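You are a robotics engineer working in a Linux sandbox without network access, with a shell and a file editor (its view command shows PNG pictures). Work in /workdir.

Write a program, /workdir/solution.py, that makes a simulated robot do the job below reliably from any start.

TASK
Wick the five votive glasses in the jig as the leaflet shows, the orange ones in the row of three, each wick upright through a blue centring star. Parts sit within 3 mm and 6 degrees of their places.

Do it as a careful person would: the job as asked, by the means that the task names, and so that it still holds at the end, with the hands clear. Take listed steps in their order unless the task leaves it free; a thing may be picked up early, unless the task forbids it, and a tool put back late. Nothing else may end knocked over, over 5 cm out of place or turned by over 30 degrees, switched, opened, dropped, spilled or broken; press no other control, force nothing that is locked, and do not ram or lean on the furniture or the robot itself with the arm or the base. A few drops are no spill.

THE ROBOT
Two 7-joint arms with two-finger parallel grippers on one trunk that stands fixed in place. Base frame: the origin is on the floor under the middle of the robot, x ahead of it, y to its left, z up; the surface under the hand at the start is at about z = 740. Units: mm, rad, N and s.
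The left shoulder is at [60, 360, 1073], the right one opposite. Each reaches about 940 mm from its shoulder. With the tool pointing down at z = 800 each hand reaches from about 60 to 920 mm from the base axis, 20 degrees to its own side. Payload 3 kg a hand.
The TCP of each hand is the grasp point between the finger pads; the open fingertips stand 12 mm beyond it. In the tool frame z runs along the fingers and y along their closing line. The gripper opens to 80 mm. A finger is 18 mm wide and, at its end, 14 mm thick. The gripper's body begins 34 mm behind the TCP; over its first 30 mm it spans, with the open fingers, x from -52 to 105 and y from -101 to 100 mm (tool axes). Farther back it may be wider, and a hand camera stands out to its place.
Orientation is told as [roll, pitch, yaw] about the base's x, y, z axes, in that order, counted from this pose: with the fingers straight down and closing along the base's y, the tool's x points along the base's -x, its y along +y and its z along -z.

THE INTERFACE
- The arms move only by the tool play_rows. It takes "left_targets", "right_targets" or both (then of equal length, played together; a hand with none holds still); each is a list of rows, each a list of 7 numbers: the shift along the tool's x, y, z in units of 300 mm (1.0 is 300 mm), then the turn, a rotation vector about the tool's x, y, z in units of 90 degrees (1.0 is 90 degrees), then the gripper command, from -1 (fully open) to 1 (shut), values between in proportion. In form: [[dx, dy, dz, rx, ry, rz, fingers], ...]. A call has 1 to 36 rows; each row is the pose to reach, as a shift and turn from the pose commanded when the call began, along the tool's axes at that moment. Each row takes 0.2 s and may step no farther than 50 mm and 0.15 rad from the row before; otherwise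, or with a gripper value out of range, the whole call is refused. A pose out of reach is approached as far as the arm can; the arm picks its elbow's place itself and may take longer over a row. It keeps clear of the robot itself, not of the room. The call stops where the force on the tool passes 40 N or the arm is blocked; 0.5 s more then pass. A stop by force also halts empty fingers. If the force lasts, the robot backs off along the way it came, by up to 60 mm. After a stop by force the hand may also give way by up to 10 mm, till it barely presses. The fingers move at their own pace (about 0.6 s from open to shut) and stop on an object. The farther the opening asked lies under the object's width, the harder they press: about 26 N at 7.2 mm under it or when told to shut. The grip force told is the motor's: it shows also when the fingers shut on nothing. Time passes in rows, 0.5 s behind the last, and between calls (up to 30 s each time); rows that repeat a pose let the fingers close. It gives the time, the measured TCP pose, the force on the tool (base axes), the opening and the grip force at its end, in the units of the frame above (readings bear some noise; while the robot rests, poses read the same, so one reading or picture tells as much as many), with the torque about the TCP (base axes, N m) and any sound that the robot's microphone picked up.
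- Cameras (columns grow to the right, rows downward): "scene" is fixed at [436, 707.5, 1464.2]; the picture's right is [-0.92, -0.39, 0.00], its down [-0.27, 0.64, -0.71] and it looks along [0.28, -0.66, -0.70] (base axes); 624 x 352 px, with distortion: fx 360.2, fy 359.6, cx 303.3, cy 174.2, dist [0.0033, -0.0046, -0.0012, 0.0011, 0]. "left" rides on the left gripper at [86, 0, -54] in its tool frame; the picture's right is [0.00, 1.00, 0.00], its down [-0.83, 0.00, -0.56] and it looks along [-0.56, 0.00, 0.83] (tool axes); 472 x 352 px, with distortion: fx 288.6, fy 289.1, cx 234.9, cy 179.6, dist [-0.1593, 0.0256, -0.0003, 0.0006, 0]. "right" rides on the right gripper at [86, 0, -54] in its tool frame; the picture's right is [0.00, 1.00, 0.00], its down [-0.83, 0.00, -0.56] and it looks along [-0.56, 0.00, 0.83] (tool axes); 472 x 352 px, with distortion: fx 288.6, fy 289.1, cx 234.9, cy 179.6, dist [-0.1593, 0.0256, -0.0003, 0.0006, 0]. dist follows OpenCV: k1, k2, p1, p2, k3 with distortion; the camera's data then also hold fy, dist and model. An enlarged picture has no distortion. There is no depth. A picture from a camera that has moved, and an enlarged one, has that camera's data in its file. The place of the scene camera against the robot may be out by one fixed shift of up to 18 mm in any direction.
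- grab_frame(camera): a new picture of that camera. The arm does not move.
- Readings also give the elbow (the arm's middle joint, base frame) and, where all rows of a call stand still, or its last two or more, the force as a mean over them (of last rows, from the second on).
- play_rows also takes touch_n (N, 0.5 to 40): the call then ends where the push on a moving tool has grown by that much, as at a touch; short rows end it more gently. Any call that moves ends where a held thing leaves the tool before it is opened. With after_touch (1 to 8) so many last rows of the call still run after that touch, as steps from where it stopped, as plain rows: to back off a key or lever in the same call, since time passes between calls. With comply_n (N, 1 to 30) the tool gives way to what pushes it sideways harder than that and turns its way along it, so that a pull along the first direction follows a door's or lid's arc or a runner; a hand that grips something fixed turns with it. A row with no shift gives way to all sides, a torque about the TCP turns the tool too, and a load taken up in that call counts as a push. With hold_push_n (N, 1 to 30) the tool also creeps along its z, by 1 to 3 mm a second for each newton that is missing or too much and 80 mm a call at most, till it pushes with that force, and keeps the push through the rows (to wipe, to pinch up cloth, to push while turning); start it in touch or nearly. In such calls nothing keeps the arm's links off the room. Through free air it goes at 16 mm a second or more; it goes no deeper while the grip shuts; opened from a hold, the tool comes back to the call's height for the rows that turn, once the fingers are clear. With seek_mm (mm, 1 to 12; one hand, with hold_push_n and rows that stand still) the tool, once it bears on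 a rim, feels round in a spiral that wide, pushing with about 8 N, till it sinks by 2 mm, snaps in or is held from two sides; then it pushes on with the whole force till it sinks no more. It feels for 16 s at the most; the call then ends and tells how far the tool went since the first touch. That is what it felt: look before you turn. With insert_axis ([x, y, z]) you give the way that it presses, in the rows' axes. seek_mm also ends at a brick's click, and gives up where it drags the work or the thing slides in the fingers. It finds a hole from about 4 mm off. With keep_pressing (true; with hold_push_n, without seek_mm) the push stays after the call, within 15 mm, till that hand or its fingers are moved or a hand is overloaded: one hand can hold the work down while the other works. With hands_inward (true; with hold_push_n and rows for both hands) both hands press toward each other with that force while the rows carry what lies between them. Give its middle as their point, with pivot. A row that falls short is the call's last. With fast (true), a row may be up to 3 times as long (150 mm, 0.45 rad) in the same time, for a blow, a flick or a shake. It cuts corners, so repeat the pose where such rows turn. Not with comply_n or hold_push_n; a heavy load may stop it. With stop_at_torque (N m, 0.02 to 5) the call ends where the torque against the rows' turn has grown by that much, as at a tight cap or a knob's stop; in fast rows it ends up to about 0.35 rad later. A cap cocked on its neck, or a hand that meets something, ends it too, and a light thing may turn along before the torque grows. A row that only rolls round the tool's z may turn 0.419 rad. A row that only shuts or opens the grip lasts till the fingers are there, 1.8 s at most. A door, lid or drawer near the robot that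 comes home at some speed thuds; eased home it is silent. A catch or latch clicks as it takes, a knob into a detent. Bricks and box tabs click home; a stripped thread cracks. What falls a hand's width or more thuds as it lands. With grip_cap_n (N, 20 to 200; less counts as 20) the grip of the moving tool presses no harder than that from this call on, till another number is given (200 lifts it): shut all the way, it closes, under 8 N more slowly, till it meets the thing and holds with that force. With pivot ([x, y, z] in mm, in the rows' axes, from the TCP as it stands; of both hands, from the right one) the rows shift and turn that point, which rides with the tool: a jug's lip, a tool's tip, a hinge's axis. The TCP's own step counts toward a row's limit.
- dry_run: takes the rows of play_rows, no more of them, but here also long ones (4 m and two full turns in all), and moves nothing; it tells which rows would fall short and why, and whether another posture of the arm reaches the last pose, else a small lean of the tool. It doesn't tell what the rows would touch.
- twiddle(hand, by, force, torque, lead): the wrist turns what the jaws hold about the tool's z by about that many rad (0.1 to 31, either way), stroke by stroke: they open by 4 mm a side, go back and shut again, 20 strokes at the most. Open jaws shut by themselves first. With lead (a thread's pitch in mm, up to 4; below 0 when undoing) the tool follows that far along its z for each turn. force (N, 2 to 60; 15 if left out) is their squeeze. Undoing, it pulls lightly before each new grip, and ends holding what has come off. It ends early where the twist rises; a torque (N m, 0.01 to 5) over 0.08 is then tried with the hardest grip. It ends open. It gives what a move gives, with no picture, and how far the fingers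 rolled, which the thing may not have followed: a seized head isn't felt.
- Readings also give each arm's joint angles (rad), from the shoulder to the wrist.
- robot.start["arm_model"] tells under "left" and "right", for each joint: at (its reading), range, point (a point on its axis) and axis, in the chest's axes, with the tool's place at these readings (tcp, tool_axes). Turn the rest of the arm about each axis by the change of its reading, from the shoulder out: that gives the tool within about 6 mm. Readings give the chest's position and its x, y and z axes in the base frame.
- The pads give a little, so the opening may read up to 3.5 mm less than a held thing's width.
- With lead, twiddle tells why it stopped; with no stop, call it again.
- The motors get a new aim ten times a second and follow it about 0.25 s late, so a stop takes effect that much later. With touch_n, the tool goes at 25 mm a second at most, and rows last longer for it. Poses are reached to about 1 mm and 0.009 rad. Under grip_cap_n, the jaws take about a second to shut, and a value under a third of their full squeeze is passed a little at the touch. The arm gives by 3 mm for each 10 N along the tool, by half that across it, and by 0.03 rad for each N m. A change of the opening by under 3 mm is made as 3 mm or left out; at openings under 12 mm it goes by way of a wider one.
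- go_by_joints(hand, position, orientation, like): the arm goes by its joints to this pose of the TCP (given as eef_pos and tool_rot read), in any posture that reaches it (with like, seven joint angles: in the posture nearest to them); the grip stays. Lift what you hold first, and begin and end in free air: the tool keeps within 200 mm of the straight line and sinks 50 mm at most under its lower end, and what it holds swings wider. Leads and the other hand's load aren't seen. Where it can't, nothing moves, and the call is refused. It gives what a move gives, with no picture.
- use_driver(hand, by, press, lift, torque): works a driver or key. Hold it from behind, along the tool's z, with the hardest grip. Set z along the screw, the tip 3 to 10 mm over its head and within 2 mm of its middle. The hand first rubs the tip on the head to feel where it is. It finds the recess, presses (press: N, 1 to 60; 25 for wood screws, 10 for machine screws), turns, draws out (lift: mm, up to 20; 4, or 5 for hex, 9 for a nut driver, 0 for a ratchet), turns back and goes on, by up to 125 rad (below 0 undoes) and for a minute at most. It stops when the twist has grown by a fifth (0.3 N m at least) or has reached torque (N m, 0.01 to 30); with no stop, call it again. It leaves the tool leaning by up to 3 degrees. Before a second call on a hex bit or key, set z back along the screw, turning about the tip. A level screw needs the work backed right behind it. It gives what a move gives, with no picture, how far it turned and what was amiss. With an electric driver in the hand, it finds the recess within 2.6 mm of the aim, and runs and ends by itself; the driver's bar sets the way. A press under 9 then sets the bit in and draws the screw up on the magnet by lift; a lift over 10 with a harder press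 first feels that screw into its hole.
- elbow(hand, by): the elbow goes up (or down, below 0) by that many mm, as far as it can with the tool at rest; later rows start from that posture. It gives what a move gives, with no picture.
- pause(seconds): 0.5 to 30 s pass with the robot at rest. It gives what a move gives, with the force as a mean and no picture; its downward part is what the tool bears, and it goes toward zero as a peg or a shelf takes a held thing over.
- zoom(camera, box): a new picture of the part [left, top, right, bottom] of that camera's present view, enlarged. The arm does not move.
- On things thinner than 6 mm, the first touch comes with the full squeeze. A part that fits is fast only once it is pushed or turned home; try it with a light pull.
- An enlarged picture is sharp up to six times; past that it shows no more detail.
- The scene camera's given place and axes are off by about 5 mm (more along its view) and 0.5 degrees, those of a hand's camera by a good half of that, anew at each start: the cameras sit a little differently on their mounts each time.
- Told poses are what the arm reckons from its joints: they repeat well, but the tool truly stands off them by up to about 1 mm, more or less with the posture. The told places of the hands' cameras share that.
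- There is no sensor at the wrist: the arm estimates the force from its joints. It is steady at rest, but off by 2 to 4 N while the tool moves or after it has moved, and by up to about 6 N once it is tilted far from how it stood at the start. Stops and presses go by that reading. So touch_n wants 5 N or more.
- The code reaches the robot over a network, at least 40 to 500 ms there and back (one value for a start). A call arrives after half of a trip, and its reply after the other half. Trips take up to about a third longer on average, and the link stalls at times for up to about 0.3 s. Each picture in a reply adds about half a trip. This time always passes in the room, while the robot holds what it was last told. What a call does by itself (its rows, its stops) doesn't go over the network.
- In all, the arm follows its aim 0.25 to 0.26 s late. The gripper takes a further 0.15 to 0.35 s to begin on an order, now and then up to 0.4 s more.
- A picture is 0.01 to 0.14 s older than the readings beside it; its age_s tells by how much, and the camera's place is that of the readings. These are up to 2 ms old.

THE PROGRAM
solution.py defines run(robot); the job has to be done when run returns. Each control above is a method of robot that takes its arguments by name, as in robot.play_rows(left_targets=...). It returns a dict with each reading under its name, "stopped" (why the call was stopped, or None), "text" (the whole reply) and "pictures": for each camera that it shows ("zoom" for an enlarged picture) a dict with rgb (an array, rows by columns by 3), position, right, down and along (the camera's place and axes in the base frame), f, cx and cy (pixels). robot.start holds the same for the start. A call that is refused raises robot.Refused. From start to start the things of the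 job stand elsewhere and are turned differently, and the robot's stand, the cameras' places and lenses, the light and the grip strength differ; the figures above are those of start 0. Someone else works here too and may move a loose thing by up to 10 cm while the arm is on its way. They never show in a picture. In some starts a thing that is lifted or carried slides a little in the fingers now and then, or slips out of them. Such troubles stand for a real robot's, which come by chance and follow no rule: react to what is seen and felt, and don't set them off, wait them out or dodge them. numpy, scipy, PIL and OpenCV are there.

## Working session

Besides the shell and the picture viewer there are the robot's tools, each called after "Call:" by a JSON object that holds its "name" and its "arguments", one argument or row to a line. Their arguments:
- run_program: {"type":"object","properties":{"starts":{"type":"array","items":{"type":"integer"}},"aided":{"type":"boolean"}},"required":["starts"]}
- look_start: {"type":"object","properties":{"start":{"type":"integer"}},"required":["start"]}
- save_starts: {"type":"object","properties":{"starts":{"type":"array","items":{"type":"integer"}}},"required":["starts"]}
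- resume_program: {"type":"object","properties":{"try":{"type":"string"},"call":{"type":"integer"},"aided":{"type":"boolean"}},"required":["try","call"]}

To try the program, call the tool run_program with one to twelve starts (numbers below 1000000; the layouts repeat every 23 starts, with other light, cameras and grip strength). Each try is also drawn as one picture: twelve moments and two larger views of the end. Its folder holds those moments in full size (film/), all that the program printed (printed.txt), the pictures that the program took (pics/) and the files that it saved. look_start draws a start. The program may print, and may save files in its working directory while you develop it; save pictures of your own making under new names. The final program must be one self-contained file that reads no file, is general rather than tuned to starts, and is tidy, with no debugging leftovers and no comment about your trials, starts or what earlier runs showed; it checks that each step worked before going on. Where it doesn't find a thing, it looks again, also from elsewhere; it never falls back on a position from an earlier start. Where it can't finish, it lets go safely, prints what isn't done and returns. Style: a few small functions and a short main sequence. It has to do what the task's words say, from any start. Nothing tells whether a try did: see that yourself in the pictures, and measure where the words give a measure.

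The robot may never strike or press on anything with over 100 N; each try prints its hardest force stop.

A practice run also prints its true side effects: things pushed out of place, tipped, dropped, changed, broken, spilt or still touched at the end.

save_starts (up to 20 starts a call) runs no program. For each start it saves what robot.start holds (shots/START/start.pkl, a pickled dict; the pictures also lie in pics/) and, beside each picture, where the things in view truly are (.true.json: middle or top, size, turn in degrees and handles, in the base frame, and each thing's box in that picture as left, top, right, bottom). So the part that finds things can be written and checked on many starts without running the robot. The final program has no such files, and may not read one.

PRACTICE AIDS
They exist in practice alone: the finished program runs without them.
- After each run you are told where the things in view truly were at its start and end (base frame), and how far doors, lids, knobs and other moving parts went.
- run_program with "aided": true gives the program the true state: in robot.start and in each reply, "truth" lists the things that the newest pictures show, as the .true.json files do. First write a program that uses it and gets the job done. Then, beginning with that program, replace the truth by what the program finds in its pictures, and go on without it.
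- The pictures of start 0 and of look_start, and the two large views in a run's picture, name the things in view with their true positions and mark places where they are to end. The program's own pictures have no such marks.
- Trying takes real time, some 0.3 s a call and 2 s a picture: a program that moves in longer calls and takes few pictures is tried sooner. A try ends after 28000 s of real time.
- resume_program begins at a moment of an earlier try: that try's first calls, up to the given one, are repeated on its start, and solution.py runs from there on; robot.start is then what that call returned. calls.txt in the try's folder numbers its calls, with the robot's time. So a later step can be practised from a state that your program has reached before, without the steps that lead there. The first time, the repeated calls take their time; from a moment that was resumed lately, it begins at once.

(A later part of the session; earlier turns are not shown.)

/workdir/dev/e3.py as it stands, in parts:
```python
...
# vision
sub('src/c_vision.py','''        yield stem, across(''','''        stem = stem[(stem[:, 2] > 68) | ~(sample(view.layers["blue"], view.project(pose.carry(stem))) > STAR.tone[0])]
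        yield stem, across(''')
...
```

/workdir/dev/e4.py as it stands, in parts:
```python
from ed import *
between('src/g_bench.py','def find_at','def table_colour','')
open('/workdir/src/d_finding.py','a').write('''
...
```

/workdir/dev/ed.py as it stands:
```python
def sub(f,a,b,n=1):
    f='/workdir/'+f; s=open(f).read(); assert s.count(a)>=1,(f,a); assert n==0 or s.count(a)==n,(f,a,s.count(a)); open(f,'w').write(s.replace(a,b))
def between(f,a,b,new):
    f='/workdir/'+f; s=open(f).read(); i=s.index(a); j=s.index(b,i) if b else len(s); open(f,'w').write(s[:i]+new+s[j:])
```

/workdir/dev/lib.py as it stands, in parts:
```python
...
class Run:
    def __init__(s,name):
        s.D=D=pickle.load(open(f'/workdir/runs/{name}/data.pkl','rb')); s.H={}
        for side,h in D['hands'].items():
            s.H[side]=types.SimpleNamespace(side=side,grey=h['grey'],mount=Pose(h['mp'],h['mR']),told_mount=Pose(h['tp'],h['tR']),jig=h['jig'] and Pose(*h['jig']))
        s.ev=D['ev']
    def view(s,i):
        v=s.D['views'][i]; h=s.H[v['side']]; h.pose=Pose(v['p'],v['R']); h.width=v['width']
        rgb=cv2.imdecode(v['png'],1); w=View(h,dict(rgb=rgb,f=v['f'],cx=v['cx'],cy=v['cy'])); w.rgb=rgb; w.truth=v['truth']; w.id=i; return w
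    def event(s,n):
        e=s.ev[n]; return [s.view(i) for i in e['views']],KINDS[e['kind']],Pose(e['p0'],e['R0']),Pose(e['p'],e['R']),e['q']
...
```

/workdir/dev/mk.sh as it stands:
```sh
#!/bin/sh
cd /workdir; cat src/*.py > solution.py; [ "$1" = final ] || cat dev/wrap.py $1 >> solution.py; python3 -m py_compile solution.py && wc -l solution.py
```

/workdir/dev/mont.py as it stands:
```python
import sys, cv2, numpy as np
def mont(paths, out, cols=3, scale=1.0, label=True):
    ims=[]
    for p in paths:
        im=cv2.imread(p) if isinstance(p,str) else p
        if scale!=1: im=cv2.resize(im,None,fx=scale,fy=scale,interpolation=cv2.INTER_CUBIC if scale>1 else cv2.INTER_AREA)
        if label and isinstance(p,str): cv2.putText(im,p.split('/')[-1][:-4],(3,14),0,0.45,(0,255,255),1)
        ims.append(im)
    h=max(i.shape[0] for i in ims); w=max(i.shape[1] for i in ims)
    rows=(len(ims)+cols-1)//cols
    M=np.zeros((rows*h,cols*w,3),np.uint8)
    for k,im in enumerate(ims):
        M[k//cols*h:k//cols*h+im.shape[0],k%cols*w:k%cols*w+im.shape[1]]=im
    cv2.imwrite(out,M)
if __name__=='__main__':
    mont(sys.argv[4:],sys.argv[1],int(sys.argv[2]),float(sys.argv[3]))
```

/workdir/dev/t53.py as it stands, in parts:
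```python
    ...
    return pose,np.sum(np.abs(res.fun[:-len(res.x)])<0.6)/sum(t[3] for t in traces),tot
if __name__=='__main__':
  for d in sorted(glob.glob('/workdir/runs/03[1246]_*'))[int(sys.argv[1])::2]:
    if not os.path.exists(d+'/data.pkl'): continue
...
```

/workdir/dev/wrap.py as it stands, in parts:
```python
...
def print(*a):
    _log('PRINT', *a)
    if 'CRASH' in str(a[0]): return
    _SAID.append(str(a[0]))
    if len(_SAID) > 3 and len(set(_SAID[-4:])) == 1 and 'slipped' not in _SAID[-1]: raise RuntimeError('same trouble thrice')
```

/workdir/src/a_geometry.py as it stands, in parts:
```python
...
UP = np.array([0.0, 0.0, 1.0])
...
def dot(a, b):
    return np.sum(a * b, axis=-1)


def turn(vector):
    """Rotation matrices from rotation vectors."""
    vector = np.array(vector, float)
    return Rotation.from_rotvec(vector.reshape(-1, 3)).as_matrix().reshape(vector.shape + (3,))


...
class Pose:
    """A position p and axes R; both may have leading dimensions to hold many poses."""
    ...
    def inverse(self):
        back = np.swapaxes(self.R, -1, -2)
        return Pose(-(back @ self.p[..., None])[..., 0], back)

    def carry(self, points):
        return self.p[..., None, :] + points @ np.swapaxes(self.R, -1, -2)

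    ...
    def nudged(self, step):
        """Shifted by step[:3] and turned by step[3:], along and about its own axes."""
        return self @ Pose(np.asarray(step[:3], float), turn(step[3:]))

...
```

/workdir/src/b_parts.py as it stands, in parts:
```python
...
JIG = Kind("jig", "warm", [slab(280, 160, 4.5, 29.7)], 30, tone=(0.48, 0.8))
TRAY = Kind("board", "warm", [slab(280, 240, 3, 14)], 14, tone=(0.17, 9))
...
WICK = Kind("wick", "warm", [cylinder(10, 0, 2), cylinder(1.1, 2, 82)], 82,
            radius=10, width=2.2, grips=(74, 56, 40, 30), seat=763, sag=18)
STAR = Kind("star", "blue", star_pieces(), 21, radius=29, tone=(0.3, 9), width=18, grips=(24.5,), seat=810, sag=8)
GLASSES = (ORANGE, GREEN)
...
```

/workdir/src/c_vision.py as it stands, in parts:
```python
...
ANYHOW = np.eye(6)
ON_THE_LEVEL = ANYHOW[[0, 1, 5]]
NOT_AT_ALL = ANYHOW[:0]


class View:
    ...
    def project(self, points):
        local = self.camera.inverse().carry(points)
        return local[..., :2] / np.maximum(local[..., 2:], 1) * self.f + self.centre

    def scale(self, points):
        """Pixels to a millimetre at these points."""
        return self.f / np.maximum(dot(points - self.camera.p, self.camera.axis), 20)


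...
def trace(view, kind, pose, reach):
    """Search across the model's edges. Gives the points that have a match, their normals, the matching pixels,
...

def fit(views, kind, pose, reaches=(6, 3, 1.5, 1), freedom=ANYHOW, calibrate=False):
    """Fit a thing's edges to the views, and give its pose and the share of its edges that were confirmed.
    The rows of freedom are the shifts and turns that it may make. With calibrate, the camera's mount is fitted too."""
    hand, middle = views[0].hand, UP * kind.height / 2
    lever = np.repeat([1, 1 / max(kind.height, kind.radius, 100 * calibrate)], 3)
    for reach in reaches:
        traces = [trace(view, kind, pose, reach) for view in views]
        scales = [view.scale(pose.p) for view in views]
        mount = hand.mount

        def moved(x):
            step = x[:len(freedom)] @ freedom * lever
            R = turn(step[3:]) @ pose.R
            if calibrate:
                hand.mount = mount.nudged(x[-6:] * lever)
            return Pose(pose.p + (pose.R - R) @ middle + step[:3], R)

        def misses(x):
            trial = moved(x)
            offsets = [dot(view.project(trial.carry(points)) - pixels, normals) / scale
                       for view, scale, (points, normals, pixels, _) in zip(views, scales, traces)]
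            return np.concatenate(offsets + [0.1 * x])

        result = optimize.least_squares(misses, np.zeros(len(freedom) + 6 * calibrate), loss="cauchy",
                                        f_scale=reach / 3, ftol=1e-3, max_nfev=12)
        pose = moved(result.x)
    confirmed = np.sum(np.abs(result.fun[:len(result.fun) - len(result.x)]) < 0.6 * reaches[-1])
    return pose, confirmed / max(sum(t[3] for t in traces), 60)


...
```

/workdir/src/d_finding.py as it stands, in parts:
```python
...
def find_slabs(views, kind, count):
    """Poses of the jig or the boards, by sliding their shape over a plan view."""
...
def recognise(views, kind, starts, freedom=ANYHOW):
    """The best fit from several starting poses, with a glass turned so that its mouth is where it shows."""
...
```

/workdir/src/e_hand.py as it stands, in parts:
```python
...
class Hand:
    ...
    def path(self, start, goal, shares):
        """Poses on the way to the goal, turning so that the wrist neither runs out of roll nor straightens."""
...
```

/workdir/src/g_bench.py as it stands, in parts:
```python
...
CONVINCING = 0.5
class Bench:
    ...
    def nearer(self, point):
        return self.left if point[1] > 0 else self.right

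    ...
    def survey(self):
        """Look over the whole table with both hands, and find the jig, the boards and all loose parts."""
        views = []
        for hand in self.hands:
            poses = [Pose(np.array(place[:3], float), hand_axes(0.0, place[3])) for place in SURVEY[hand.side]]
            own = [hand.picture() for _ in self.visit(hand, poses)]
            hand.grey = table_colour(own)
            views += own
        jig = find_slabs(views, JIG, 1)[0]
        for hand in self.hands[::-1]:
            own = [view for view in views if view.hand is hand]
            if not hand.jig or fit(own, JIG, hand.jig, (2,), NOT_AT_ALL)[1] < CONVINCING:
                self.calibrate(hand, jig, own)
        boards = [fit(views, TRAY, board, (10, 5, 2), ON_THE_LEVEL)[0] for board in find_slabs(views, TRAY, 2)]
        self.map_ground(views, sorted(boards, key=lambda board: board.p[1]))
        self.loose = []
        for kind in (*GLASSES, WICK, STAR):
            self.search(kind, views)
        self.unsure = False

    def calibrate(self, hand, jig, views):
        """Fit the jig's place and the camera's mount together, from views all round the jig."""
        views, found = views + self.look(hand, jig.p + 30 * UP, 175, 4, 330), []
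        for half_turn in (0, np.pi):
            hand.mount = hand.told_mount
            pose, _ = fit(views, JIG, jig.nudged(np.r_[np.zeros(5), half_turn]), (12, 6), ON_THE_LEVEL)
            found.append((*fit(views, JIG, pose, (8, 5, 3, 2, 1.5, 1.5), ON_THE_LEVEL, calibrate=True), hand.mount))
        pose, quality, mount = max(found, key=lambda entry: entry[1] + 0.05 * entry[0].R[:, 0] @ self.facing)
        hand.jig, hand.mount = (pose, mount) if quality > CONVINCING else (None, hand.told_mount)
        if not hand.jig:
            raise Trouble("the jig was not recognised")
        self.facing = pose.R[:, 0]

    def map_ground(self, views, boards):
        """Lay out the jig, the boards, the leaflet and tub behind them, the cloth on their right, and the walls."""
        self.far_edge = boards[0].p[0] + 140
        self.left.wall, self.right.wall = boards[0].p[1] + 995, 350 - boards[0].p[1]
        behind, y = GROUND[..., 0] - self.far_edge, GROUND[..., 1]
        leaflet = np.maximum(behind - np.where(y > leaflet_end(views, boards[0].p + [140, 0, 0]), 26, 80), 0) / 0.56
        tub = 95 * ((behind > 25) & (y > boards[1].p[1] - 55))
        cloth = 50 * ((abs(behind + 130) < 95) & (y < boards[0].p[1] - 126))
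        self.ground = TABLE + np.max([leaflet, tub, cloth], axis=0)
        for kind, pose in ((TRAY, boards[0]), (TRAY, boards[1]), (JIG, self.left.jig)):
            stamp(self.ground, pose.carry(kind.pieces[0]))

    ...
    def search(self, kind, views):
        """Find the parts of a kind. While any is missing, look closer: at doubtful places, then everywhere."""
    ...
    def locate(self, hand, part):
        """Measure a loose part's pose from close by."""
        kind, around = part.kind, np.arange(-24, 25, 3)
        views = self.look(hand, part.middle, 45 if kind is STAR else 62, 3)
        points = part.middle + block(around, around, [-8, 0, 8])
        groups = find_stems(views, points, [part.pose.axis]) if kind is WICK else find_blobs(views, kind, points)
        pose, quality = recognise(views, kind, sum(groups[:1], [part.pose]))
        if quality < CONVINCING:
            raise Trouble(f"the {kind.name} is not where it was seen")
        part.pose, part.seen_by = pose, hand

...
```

```bash
cd /workdir; cat > dev/t54.py <<'E'
from lib import *
import os,re
def fitm(views,kind,pose,free,trim,reaches=(3,1.5,1,1),keep=False):
    hand=views[0].hand; middle=UP*kind.height/2; lever=np.repeat([1,1/100],3); m0=hand.mount; tot=np.zeros(len(trim)); n=len(free)
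    for reach in reaches:
        traces=[trace(v,kind,pose,reach) for v in views]; scales=[v.scale(pose.p) for v in views]; mount=hand.mount
        def moved(x):
            step=x[:n]@free*lever; R=turn(step[3:])@pose.R; hand.mount=mount.nudged(x[n:]@trim*lever)
            return Pose(pose.p+(pose.R-R)@middle+step[:3],R)
        def misses(x):
            t=moved(x); return np.concatenate([dot(v.project(t.carry(P))-u,nn)/s for v,s,(P,nn,u,_) in zip(views,scales,traces)]+[0.1*x])
        res=optimize.least_squares(misses,np.zeros(n+len(trim)),loss='cauchy',f_scale=reach/3,ftol=1e-3,max_nfev=12); pose=moved(res.x); tot+=res.x[n:]
    if not keep: hand.mount=m0
    return pose,np.sum(np.abs(res.fun[:-len(res.x)])<0.6)/sum(t[3] for t in traces),tot
if __name__=='__main__':
  ref={l.split()[0]:re.findall(r'c ([-+.\d]+)',l) for f in ('/tmp/o0','/tmp/o1') for l in open(f)}
  for d in sorted(glob.glob('/workdir/runs/03[1246]_*'))[int(sys.argv[1])::2]:
    if not os.path.exists(d+'/data.pkl'): continue
    r=Run(os.path.basename(d)); s=os.path.basename(d)[9:]; line=s.ljust(5)+' glass c '+ref[s][0]
    es=[e for e in r.ev if e['kind']=='jig' and len(e['views'])==2 and r.D['views'][e['views'][0]]['side']=='left']
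    for take in (es[:1],es[2:3],es[:1]+es[2:3]+es[4:5]):
        V=[r.view(i) for e in take for i in e['views']]
        p,q,c=fitm(V,JIG,r.H['left'].jig,ON_THE_LEVEL[:2],ANYHOW[:1]); line+=f' | c {c[0]:+.2f} q {take[0]["q"]:.2f}>{q:.2f} d {(p.p-r.H["left"].jig.p)[:2].round(1)}'
    print(line,flush=True)
E
export OMP_NUM_THREADS=1; (python3 dev/t54.py 0 > /tmp/p0 & python3 dev/t54.py 1 > /tmp/p1; wait); cat /tmp/p0 /tmp/p1
```

```text
100   glass c -0.29 | c -0.43 q 0.93>0.93 d [0.2 0.1] | c -0.20 q 0.88>0.89 d [ 0.2 -0.2] | c -0.32 q 0.93>0.89 d [0.2 0. ]
102   glass c -0.56 | c -0.53 q 0.76>0.82 d [ 0.2 -0.2] | c -0.27 q 0.81>0.88 d [ 0.5 -0.3] | c -0.48 q 0.76>0.86 d [ 0.3 -0.2]
104   glass c -0.34 | c -0.72 q 0.91>0.99 d [ 0.1 -0.2] | c -0.67 q 0.86>0.90 d [ 0.2 -0. ] | c -0.61 q 0.91>0.93 d [ 0.3 -0.2]
106   glass c -0.26 | c -0.16 q 0.93>0.94 d [ 0.  -0.5] | c +0.38 q 0.82>0.86 d [0.5 0. ] | c -0.05 q 0.93>0.85 d [ 0.2 -0.4]
108   glass c -0.52 | c -0.74 q 0.99>0.98 d [ 0.9 -0.2] | c -0.50 q 0.92>0.91 d [ 0.7 -0.1] | c -0.50 q 0.99>0.93 d [ 0.8 -0.1]
110   glass c -0.31 | c -0.15 q 0.98>0.99 d [0.2 0.3] | c +0.15 q 0.83>0.83 d [0.3 0.3] | c -0.13 q 0.98>0.90 d [0.3 0.3]
115   glass c +0.26 | c -0.01 q 0.99>0.99 d [ 0.5 -0.7] | c -0.20 q 0.80>0.78 d [ 1.6 -0.1] | c +0.07 q 0.99>0.79 d [ 0.8 -0.1]
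117   glass c -0.25 | c -0.23 q 0.93>0.93 d [-0.1 -0.4] | c -0.40 q 0.82>0.82 d [ 0.4 -0.3] | c -0.26 q 0.93>0.83 d [ 0.2 -0.2]
119   glass c -0.45 | c -0.81 q 0.88>0.94 d [-0.8  0.3] | c -0.64 q 0.90>0.93 d [ 0.4 -0.7] | c -0.24 q 0.88>0.78 d [ 0.1 -0.3]
121   glass c -0.26 | c -0.33 q 0.95>0.97 d [-0.4  0.1] | c -0.69 q 0.77>0.83 d [0.3 0. ] | c -0.23 q 0.95>0.86 d [-0.  0.]
4001  glass c -0.70 | c -0.32 q 0.98>0.99 d [ 0.3 -0.4] | c -0.23 q 0.85>0.85 d [ 0.6 -0. ] | c -0.29 q 0.98>0.86 d [ 0.5 -0.4]
4007  glass c -0.06 | c +0.14 q 0.89>0.89 d [0.8 0.3] | c +0.28 q 0.77>0.77 d [0.8 0.4] | c +0.09 q 0.89>0.75 d [0.7 0.1]
5001  glass c -0.20 | c -0.38 q 0.91>0.95 d [-0.4 -0.5] | c -0.05 q 0.88>0.89 d [-0.   0.6] | c -0.36 q 0.91>0.84 d [-0.2 -0.2]
5003  glass c -0.60 | c -0.07 q 0.98>0.98 d [ 0.6 -0.4] | c -0.54 q 0.78>0.77 d [-0.3  0.7] | c -0.52 q 0.98>0.82 d [ 0.1 -0.1]
5005  glass c -0.55 | c -0.34 q 0.91>0.90 d [ 0.3 -0.4] | c -0.56 q 0.80>0.80 d [ 0.4 -0.5] | c -0.45 q 0.91>0.78 d [ 0.2 -0.5]
5007  glass c -0.26 | c +0.04 q 0.96>0.95 d [0.2 0.4] | c -0.37 q 0.85>0.87 d [ 0.6 -0.3] | c -0.10 q 0.96>0.85 d [ 0.5 -0.2]
5009  glass c -0.46 | c -0.45 q 0.85>0.87 d [-0.  -0.6] | c +0.39 q 0.82>0.85 d [ 0.9 -0.3] | c -0.12 q 0.85>0.81 d [ 0.5 -0.6]
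5013  glass c -0.55 | c +0.48 q 0.85>0.90 d [ 0.6 -0.5] | c +0.23 q 0.82>0.82 d [ 0.3 -0. ] | c +0.17 q 0.85>0.78 d [ 0.3 -0.4]
7004  glass c -1.46 | c -1.29 q 0.76>0.94 d [-0.3 -0.3] | c -0.56 q 0.83>0.89 d [ 0.3 -0.6] | c -1.01 q 0.76>0.89 d [ 0.1 -0.4]
101   glass c -0.69 | c -0.79 q 0.87>0.99 d [-0.3  0.1] | c -0.03 q 0.89>0.89 d [ 0.4 -0.4] | c -0.72 q 0.87>0.87 d [-0.1  0. ]
103   glass c -0.17 | c -0.74 q 0.76>0.85 d [-0.6  0.4] | c -0.39 q 0.79>0.79 d [-1.1  0.4] | c -0.51 q 0.76>0.74 d [-0.6  0.3]
105   glass c -0.38 | c -0.99 q 0.83>0.88 d [-0.7  0.3] | c -0.93 q 0.68>0.79 d [-0.9 -0. ] | c -0.70 q 0.83>0.85 d [-0.3  0. ]
107   glass c -0.59 | c -0.28 q 0.84>0.83 d [0.2 0.2] | c -0.42 q 0.92>0.95 d [ 0.3 -0.1] | c -0.38 q 0.84>0.85 d [0.2 0. ]
109   glass c +0.02 | c +0.03 q 0.97>0.97 d [-0.3  0.2] | c -0.42 q 0.87>0.91 d [0.1 0.1] | c -0.08 q 0.97>0.86 d [-0.1  0.3]
111   glass c -0.48 | c -0.71 q 0.87>0.99 d [-0.3  0. ] | c -0.15 q 0.92>0.93 d [ 0.4 -0.1] | c -0.31 q 0.87>0.92 d [ 0.2 -0.1]
116   glass c +0.02 | c -0.18 q 0.95>0.94 d [-0.4 -0.4] | c -0.38 q 0.88>0.89 d [ 0.3 -0.3] | c -0.11 q 0.95>0.87 d [-0.  -0.3]
118   glass c -0.30 | c -0.67 q 0.89>0.96 d [-0.5 -0.2] | c -0.68 q 0.75>0.84 d [ 0.4 -0.1] | c -0.53 q 0.89>0.84 d [-0.  -0.1]
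120   glass c -0.61 | c -0.35 q 0.98>0.99 d [ 0.1 -0. ] | c -0.31 q 0.90>0.89 d [ 0.7 -0. ] | c -0.27 q 0.98>0.89 d [ 0.3 -0.1]
122   glass c +0.06 | c -0.03 q 0.85>0.83 d [ 0.4 -0.4] | c -0.12 q 0.93>0.92 d [-0.2 -0.7] | c -0.14 q 0.85>0.81 d [-0.2 -0.5]
4004  glass c -0.15 | c -0.04 q 0.97>0.96 d [-0.  -0.2] | c -0.32 q 0.83>0.82 d [ 0.6 -0.6] | c -0.04 q 0.97>0.82 d [ 0.1 -0.2]
4010  glass c +0.42 | c +0.60 q 0.92>0.97 d [-0.  0.] | c +1.16 q 0.82>0.93 d [1.  0.1] | c +0.56 q 0.92>0.88 d [0.1 0.2]
5002  glass c -0.20 | c +0.39 q 0.98>0.99 d [-0.3  0.4] | c -0.24 q 0.81>0.82 d [ 0.1 -0.2] | c -0.25 q 0.98>0.82 d [-0.  -0.1]
5004  glass c -0.48 | c -0.70 q 0.94>0.96 d [-0.2 -0.5] | c -0.70 q 0.87>0.94 d [ 0.1 -0.9] | c -0.57 q 0.94>0.86 d [-0.1 -0.5]
5006  glass c -0.40 | c -0.67 q 0.69>0.72 d [-0.2 -0. ] | c -0.46 q 0.95>0.96 d [-0.  -0.1] | c -0.53 q 0.69>0.85 d [-0.1 -0.2]
5008  glass c -0.40 | c -0.07 q 0.90>0.91 d [0.3 0.5] | c -0.58 q 0.81>0.81 d [0.  0.2] | c -0.25 q 0.90>0.85 d [0.2 0.4]
5010  glass c +0.07 | c -0.34 q 0.99>0.99 d [ 0.  -0.3] | c -0.26 q 0.92>0.91 d [ 0.2 -0.2] | c -0.17 q 0.99>0.90 d [ 0.2 -0.2]
5014  glass c +0.10 | c +0.44 q 0.98>0.98 d [-0.1 -0.1] | c -0.33 q 0.86>0.86 d [0.3 0. ] | c +0.06 q 0.98>0.83 d [ 0.  -0.2]
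```

```bash
cd /workdir; cp -r src /workdir/dev/src_v1; python3 - <<'E'
import sys; sys.path.insert(0,'dev')
from ed import *
sub('src/c_vision.py','''def fit(views, kind, pose, reaches=(6, 3, 1.5, 1), freedom=ANYHOW, calibrate=False):
    """Fit a thing's edges to the views, and give its pose and the share of its edges that were confirmed.
    The rows of freedom are the shifts and turns that it may make. With calibrate, the camera's mount is fitted too."""
    hand, middle = views[0].hand, UP * kind.height / 2
    lever = np.repeat([1, 1 / max(kind.height, kind.radius, 100 * calibrate)], 3)
''','''def fit(views, kind, pose, reaches=(6, 3, 1.5, 1), freedom=ANYHOW, play=NOT_AT_ALL):
    """Fit a thing's edges to the views, and give its pose and the share of its edges that were confirmed.
    The rows of freedom are the shifts and turns that it may make, those of play the ones of the camera's mount."""
    hand, middle = views[0].hand, UP * kind.height / 2
    lever = np.repeat([1, 1 / max(kind.height, kind.radius, 100 * bool(len(play)))], 3)
''')
sub('src/c_vision.py','''            if calibrate:
                hand.mount = mount.nudged(x[-6:] * lever)
''','''            hand.mount = mount.nudged(x[len(freedom):] @ play * lever)
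''')
sub('src/c_vision.py','np.zeros(len(freedom) + 6 * calibrate)','np.zeros(len(freedom) + len(play))')
sub('src/c_vision.py','''NOT_AT_ALL = ANYHOW[:0]
''','''SIDEWAYS = ANYHOW[:1]
NOT_AT_ALL = ANYHOW[:0]
''')
sub('src/g_bench.py','ON_THE_LEVEL, calibrate=True)','ON_THE_LEVEL, ANYHOW)')
sub('src/g_bench.py','''        """Measure a loose part's pose from close by."""''','''        """Measure a loose part's pose from close by. Where it shows clearly, trim the camera's mount by it too."""''')
sub('src/g_bench.py','''        pose, quality = recognise(views, kind, sum(groups[:1], [part.pose]))
''','''        pose, mount = recognise(views, kind, sum(groups[:1], [part.pose]))[0], hand.mount
        if fit(views, kind, pose, (3, 1.5, 1, 1), play=SIDEWAYS)[1] < 0.85:
            hand.mount = mount
        pose, quality = recognise(views, kind, [pose])
''')
E
cat > dev/t55.py <<'E'
from lib import *
import os
for d in sorted(glob.glob('/workdir/runs/03[1246]_*'))[int(sys.argv[1])::2]:
    if not os.path.exists(d+'/data.pkl'): continue
    r=Run(os.path.basename(d)); line=os.path.basename(d)[9:].ljust(5); m0={s:h.mount for s,h in r.H.items()}; C={'left':[],'right':[]}; Q=[]
    for n,e in enumerate(r.ev):
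        if e['fn']=='recognise' and len(e['views'])==3 and r.D['views'][e['views'][0]]['f']>450:
            V,kind,p0,p,q=r.event(n); hand=V[0].hand; mount=hand.mount
            pose=recognise(V,kind,[p])[0]
            if fit(V,kind,pose,(3,1.5,1,1),play=SIDEWAYS)[1]<0.85: hand.mount=mount; tag='x'
            else: tag=''
            pose,q2=recognise(V,kind,[pose]); Q.append((q,q2))
            C[hand.side].append(f"{kind.name[0]}{(m0[hand.side].inverse()@hand.mount).p[0]*10:+.0f}" if not tag else kind.name[0]+'.')
    Q=np.array(Q); Q=Q[Q[:,0]>0.3]
    wide=[i for i,v in enumerate(r.D['views']) if abs(v['f']-r.D['views'][0]['f'])<15]; J=[]
    for k in range(0,len(wide)-4,5):
        V=[r.view(i) for i in wide[k:k+5]]
        if len({v.hand.side for v in V})==1: J.append([fit(V,JIG,V[0].hand.jig,(x,),NOT_AT_ALL)[1] for x in (2,3)])
    print(line,'L',''.join(C['left']),'R',''.join(C['right']),f'| qmin {Q[:,0].min():.2f}>{Q[:,1].min():.2f} worst loss {(Q[:,0]-Q[:,1]).max():.2f} | jig',np.min(J,axis=0) if J else '',flush=True)
E
export OMP_NUM_THREADS=1; (python3 dev/t55.py 0 > /tmp/p0 & python3 dev/t55.py 1 > /tmp/p1; wait); cat /tmp/p0 /tmp/p1
```

```text
100   L g-3g-3o-4o-2o-2g-2g-2 R w-4w-5w-5w.w-4s-4s-7s-4s-5s-5 | qmin 0.66>0.82 worst loss 0.01 | jig [0.96 0.97]
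102   L o-4o-5o-8g-6g-5 R w+2w.w.w.w+4s+4s+4s+2s+3s+1 | qmin 0.71>0.75 worst loss 0.02 | jig [0.97 1.  ]
104   L o-4o-5o-2g-4g-2 R g+3w-5w.w-0w-1w.s-3s+2s.s+4s+3s+0 | qmin 0.75>0.66 worst loss 0.10 | jig [0.7  0.81]
106   L g-2o-3o-2o-4g-1g-2w-2s-4 R w.w.w.w+1w+1s-1s-2s-0s-0s-1 | qmin 0.66>0.65 worst loss 0.02 | jig [0.84 0.95]
108   L o-6o-5o-5g-7g-4w-6s-6s-6 R w.w.w.w.s-1s-3s-3s-1 | qmin 0.67>0.66 worst loss 0.02 | jig [0.95 0.99]
110   L o-2o-3o-4g-4g-2g-2w-4w-3s-4s-5 R w.w.w-2w.w.s-3s-4s-3s-5 | qmin 0.79>0.79 worst loss 0.01 | jig [0.68 0.8 ]
115   L o+3g+2o+2o.o+3o+5g+3g-0w+3w-0s+2s+2 R w.w-5w.w.w.s-4s-5s-5s-4s-6 | qmin 0.65>0.68 worst loss 0.02 | jig [0.9  0.96]
117   L o-3o-3o-3o-2g-3g-0 R w.w-7w.w-9w-7s-4s-7s-7s-6s-6 | qmin 0.67>0.69 worst loss 0.02 | jig [0.97 1.  ]
119   L o-4o-4o-7o-4o-4o-4g-5g. R w-4w-3w.w.w.s-1s-2s-2s-3s-3s-3 | qmin 0.62>0.55 worst loss 0.07 | jig [0.6  0.73]
121   L g-1g-2o-3o-3o-5o-3o-1o-0g-4g-2w-5s-1 R w-0w+0w-0w.w.s-2s-1s-1s+1s+0 | qmin 0.75>0.74 worst loss 0.03 | jig [0.87 0.92]
4001  L g-7o-8o-6o-6o-8g-7g-7w.s-6 R w.w.w.w.s-11s-3s-11s-9s-8 | qmin 0.63>0.64 worst loss 0.01 | jig [0.77 0.89]
4007  L o-0o-0o+1o-2o-2g-1g-1w+0s+1 R w-2w-2w-2w.w.s-4s-2s-2s-3s-4 | qmin 0.72>0.74 worst loss 0.01 | jig [0.64 0.76]
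5001  L o-3o-2o-0g-5g+1 R w+3w+1w.w.w.s+3s+2s+4s+3s+3 | qmin 0.70>0.71 worst loss 0.01 | jig [0.96 1.  ]
5003  L o-6o-4o-7g-6g. R g-5w-5w-9w.w.w-6s-7s-6s-7s-5s-6 | qmin 0.66>0.77 worst loss 0.01 | jig [0.91 0.97]
5005  L g-4o-5o-6o-5o-8g-6g-6w-3s-7 R w.w-3w-4w-1w-4s-3s-4s-3s-4s-4 | qmin 0.74>0.71 worst loss 0.04 | jig [0.84 0.91]
5007  L o-4o-3o+0g-3g-4w-2s-0s-3 R w.w.w.w-1w.s-5s-3s-4s-4 | qmin 0.68>0.70 worst loss 0.01 | jig [0.93 0.98]
5009  L o-4o-6o-4g-5g-5w.w-0s-8s-4 R w.w.w-3w.w.s-4s-3s-2s-3 | qmin 0.72>0.69 worst loss 0.04 | jig [0.9  0.97]
5013  L g-5o-5o-5o-4g-8g-3w-3s-5 R w+7w+6w+6w.w.s+6s+5s+5s+6s+6 | qmin 0.67>0.79 worst loss -0.00 | jig [0.9  0.97]
7004  L o-13o-14o-17g-13g-16g-14g-13 R g+2w.w.w+4w+3w+2s+2s+2s+2s+3s+3 | qmin 0.46>0.72 worst loss 0.02 | jig [0.65 0.78]
101   L o-4o-6o-8g.g-8 R w-3w-2w.w-11w.s-2s-3s-4s-4s-7 | qmin 0.60>0.71 worst loss 0.00 | jig [0.86 0.95]
103   L o-1o-4o-3o+0g-1g-1w-2s-4 R w+21w+12w.w.w+9s+8s+9s+8s+5s+8 | qmin 0.65>0.68 worst loss 0.07 | jig [0.76 0.88]
105   L o-1o-5o-5o-4o-5g-3g-4w-4s-5 R w-5w-3w-6w-5w.s-4s-4s-1s-6s-5s-6 | qmin 0.68>0.76 worst loss 0.00 | jig [0.69 0.77]
107   L o-6o-4o-4o-7o-7g-5g-6 R w-4w-0w-1w.w-3s-4s-3s-2s-3s-5 | qmin 0.70>0.75 worst loss 0.01 | jig [0.91 0.96]
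109   L o+1o+0o-2o+1g+1g+1 R w-4w-5w-4w-2w-5s-3s-3s-2s-6s-4 | qmin 0.76>0.88 worst loss 0.05 | jig [0.81 0.92]
111   L o-4o-5o-6g-4g-5w-4s-6 R w.w.w+6w.w+6s+5s+4s+4s+3s+3 | qmin 0.67>0.67 worst loss 0.00 | jig [0.54 0.71]
116   L o-1o+3o-0o-0g+0g+1w+1s-1 R w-7w-8w.w-8w.s-7s-5s-9s-9 | qmin 0.60>0.81 worst loss 0.01 | jig [0.9  0.96]
118   L o-1o-3o-3o-2g-5g-3w.s-3 R o+0w+0w-2w-0w.w-1s-3s-5s-1s-2s-1 | qmin 0.72>0.83 worst loss 0.01 | jig [0.95 0.99]
120   L o-5o-4o-6g-8g-6w-4s-5 R w-9w.w.w.s-6s-8s-8s-8s-6s-6 | qmin 0.61>0.74 worst loss 0.00 | jig [0.59 0.73]
122   L g+1g+1o-2o-1o+3g-1g.w-0s-5 R w.w.w.w.w.s-3s-4s-3s-3s-2s-0s-0s-0 | qmin 0.73>0.73 worst loss 0.01 | jig [0.63 0.73]
4004  L o-1o-2o-2o-1g-1g-1 R w-3w-2w-2w-1w.s-4s-3s-3s-6s-3 | qmin 0.69>0.74 worst loss 0.06 | jig [0.98 1.  ]
4010  L g+5g+3o+5o+4o+4g+3g+2 R w-4w.w-2w-1w-0s+0s-2s-1s-1s-2 | qmin 0.69>0.73 worst loss 0.01 | jig [0.9  0.96]
5002  L o-1o-2o-3o-3g-1g-5w-1s-2s+1 R w.w-7w.w.w.s-1s+2s+2s-0s+1 | qmin 0.70>0.63 worst loss 0.10 | jig [0.87 0.92]
5004  L o-3o-5o-6o.o-7o-4g-6g-4w-5s-4 R w-1w-3w.w-2s-5s-7s-5s-5s-5 | qmin 0.69>0.81 worst loss 0.03 | jig [0.9  0.96]
5006  L o-3o-2o-7o-4o-3g-6g. R w-0w-2w-3w-4w-7s-3s-2s-3s-5s-3 | qmin 0.73>0.70 worst loss 0.13 | jig [0.88 0.97]
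5008  L o-2o-5o-5o-4g-4g. R w-1w+6w.w.w.s+2s+0s+5s+3s+5 | qmin 0.70>0.63 worst loss 0.17 | jig [0.76 0.96]
5010  L o+1o-1o+4g-1g-0w-1s-1 R w.w-3w-5w.w.s-6s-7s-6s-5 | qmin 0.67>0.68 worst loss 0.00 | jig [0.92 0.97]
5014  L o+1g+1o+1o+3o-1o+1g+1g-0w+1w+1s+1s-1 R w.w-5w-0w.w-2s-2s+0s-1s+0s-1 | qmin 0.70>0.70 worst loss 0.02 | jig [0.93 0.98]
```

```bash
cd /workdir; python3 - <<'E'
import sys; sys.path.insert(0,'dev')
from ed import *
sub('src/g_bench.py','''        """Measure a loose part's pose from close by. Where it shows clearly, trim the camera's mount by it too."""''','''        """Measure a loose part's pose from close by. A clear outline also trims the camera's mount sideways."""''')
sub('src/g_bench.py','''        if fit(views, kind, pose, (3, 1.5, 1, 1), play=SIDEWAYS)[1] < 0.85:''','''        if kind is WICK or fit(views, kind, pose, (3, 1.5, 1, 1), play=SIDEWAYS)[1] < 0.85:''')
between('src/g_bench.py','''        jig = find_slabs(views, JIG, 1)[0]''','''    def calibrate(''','''        jig, calibrated = find_slabs(views, JIG, 1)[0], []
        for hand in self.hands[::-1]:
            own = [view for view in views if view.hand is hand]
            if not hand.jig or fit(own, JIG, hand.jig, (2,), NOT_AT_ALL)[1] < CONVINCING:
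                self.calibrate(hand, jig, own)
                calibrated.append(hand)
        boards = [fit(views, TRAY, board, (10, 5, 2), ON_THE_LEVEL)[0] for board in find_slabs(views, TRAY, 2)]
        self.map_ground(views, sorted(boards, key=lambda board: board.p[1]))
        self.loose = []
        for kind in (*GLASSES, WICK, STAR):
            self.search(kind, views)
        for hand in calibrated:
            self.trim(hand)
        self.unsure = False

''')
sub('src/g_bench.py','''    def map_ground(''','''    def trim(self, hand):
        """Finish a camera's calibration at working distance, on a glass or star on its own side."""
        for part in [part for part in self.loose if part.kind is not WICK and self.nearer(part.middle) is hand][:1]:
            self.locate(hand, replace(part))

    def map_ground(''')
E
cat > dev/t56.py <<'E'
from lib import *
import os
A=[]
for d in sorted(glob.glob('/workdir/runs/03[1246]_*'))[int(sys.argv[1])::2]:
    if not os.path.exists(d+'/data.pkl'): continue
    r=Run(os.path.basename(d)); done=set()
    for n,e in enumerate(r.ev):
        side=r.D['views'][e['views'][0]]['side']
        if e['fn']=='recognise' and len(e['views'])==3 and r.D['views'][e['views'][0]]['f']>450 and e['kind']!='wick' and side not in done:
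            V,kind,p0,p,q=r.event(n); hand=V[0].hand; mount=hand.mount
            if fit(V,kind,p,(3,1.5,1,1),play=SIDEWAYS)[1]<0.85: hand.mount=mount
            else: done.add(side)
    wide=[i for i,v in enumerate(r.D['views']) if abs(v['f']-r.D['views'][0]['f'])<15]
    for k in range(0,len(wide)-4,5):
        V=[r.view(i) for i in wide[k:k+5]]
        if len({v.hand.side for v in V})==1: A.append([[fit(V,JIG,V[0].hand.jig.nudged([m,0,0,0,0,0]),(x,),NOT_AT_ALL)[1] for x in (2,2.5,3)] for m in (0,8,15,40,94)])
A=np.array(A); print(len(A)); print('unmoved',np.percentile(A[:,0],[0,5,50],axis=0).T)
for j,m in enumerate((8,15,40,94)): print(m,np.percentile(A[:,j+1],[50,95,100],axis=0).T.ravel())
E
export OMP_NUM_THREADS=1; (python3 dev/t56.py 0 > /tmp/p0 & python3 dev/t56.py 1 > /tmp/p1; wait); cat /tmp/p0 /tmp/p1
```

```text
68
unmoved [[0.57 0.66 0.9 ]
 [0.68 0.73 0.94]
 [0.73 0.77 0.97]]
8 [0.44 0.49 0.52 0.46 0.53 0.57 0.49 0.55 0.59]
15 [0.42 0.48 0.5  0.45 0.51 0.52 0.47 0.53 0.56]
40 [0.39 0.46 0.47 0.43 0.48 0.49 0.46 0.5  0.51]
94 [0.45 0.53 0.61 0.47 0.54 0.62 0.49 0.55 0.62]
58
unmoved [[0.57 0.62 0.91]
 [0.65 0.69 0.96]
 [0.72 0.75 0.98]]
8 [0.43 0.5  0.5  0.46 0.52 0.54 0.49 0.54 0.57]
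15 [0.41 0.48 0.53 0.44 0.51 0.57 0.46 0.52 0.6 ]
40 [0.39 0.45 0.45 0.42 0.48 0.49 0.45 0.5  0.51]
94 [0.43 0.53 0.6  0.45 0.54 0.61 0.46 0.55 0.61]
```

```bash
cd /workdir; python3 - <<'E'
import sys; sys.path.insert(0,'dev')
from ed import *
sub('src/g_bench.py','fit(own, JIG, hand.jig, (2,), NOT_AT_ALL)[1] < CONVINCING','fit(own, JIG, hand.jig, (3,), NOT_AT_ALL)[1] < 0.63')
E
dev/mk.sh; awk 'length>120' src/*.py; diff -r dev/src_v1 src; python3 -c "print([(s,s%23) for s in (7004,103,8001,8003,8005,8007,8009,8011,8013,8015,8017,8002)])"
```

```text
1361 solution.py
diff -r dev/src_v1/c_vision.py src/c_vision.py
9a10
> SIDEWAYS = ANYHOW[:1]
159c160
< def fit(views, kind, pose, reaches=(6, 3, 1.5, 1), freedom=ANYHOW, calibrate=False):
---
> def fit(views, kind, pose, reaches=(6, 3, 1.5, 1), freedom=ANYHOW, play=NOT_AT_ALL):
161c162
<     The rows of freedom are the shifts and turns that it may make. With calibrate, the camera's mount is fitted too."""
---
>     The rows of freedom are the shifts and turns that it may make, those of play the ones of the camera's mount."""
163c164
<     lever = np.repeat([1, 1 / max(kind.height, kind.radius, 100 * calibrate)], 3)
---
>     lever = np.repeat([1, 1 / max(kind.height, kind.radius, 100 * bool(len(play)))], 3)
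172,173c173
<             if calibrate:
<                 hand.mount = mount.nudged(x[-6:] * lever)
---
>             hand.mount = mount.nudged(x[len(freedom):] @ play * lever)
182c182
<         result = optimize.least_squares(misses, np.zeros(len(freedom) + 6 * calibrate), loss="cauchy",
---
>         result = optimize.least_squares(misses, np.zeros(len(freedom) + len(play)), loss="cauchy",
diff -r dev/src_v1/g_bench.py src/g_bench.py
92c92
<         jig = find_slabs(views, JIG, 1)[0]
---
>         jig, calibrated = find_slabs(views, JIG, 1)[0], []
95c95
<             if not hand.jig or fit(own, JIG, hand.jig, (2,), NOT_AT_ALL)[1] < CONVINCING:
---
>             if not hand.jig or fit(own, JIG, hand.jig, (3,), NOT_AT_ALL)[1] < 0.63:
96a97
>                 calibrated.append(hand)
101a103,104
>         for hand in calibrated:
>             self.trim(hand)
110c113
<             found.append((*fit(views, JIG, pose, (8, 5, 3, 2, 1.5, 1.5), ON_THE_LEVEL, calibrate=True), hand.mount))
---
>             found.append((*fit(views, JIG, pose, (8, 5, 3, 2, 1.5, 1.5), ON_THE_LEVEL, ANYHOW), hand.mount))
116a120,124
>     def trim(self, hand):
>         """Finish a camera's calibration at working distance, on a glass or star on its own side."""
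>         for part in [part for part in self.loose if part.kind is not WICK and self.nearer(part.middle) is hand][:1]:
>             self.locate(hand, replace(part))
> 
148c156
<         """Measure a loose part's pose from close by."""
---
>         """Measure a loose part's pose from close by. A clear outline also trims the camera's mount sideways."""
153c161,164
<         pose, quality = recognise(views, kind, sum(groups[:1], [part.pose]))
---
>         pose, mount = recognise(views, kind, sum(groups[:1], [part.pose]))[0], hand.mount
>         if kind is WICK or fit(views, kind, pose, (3, 1.5, 1, 1), play=SIDEWAYS)[1] < 0.85:
>             hand.mount = mount
>         pose, quality = recognise(views, kind, [pose])
[(7004, 12), (103, 11), (8001, 20), (8003, 22), (8005, 1), (8007, 3), (8009, 5), (8011, 7), (8013, 9), (8015, 11), (8017, 13), (8002, 21)]
```

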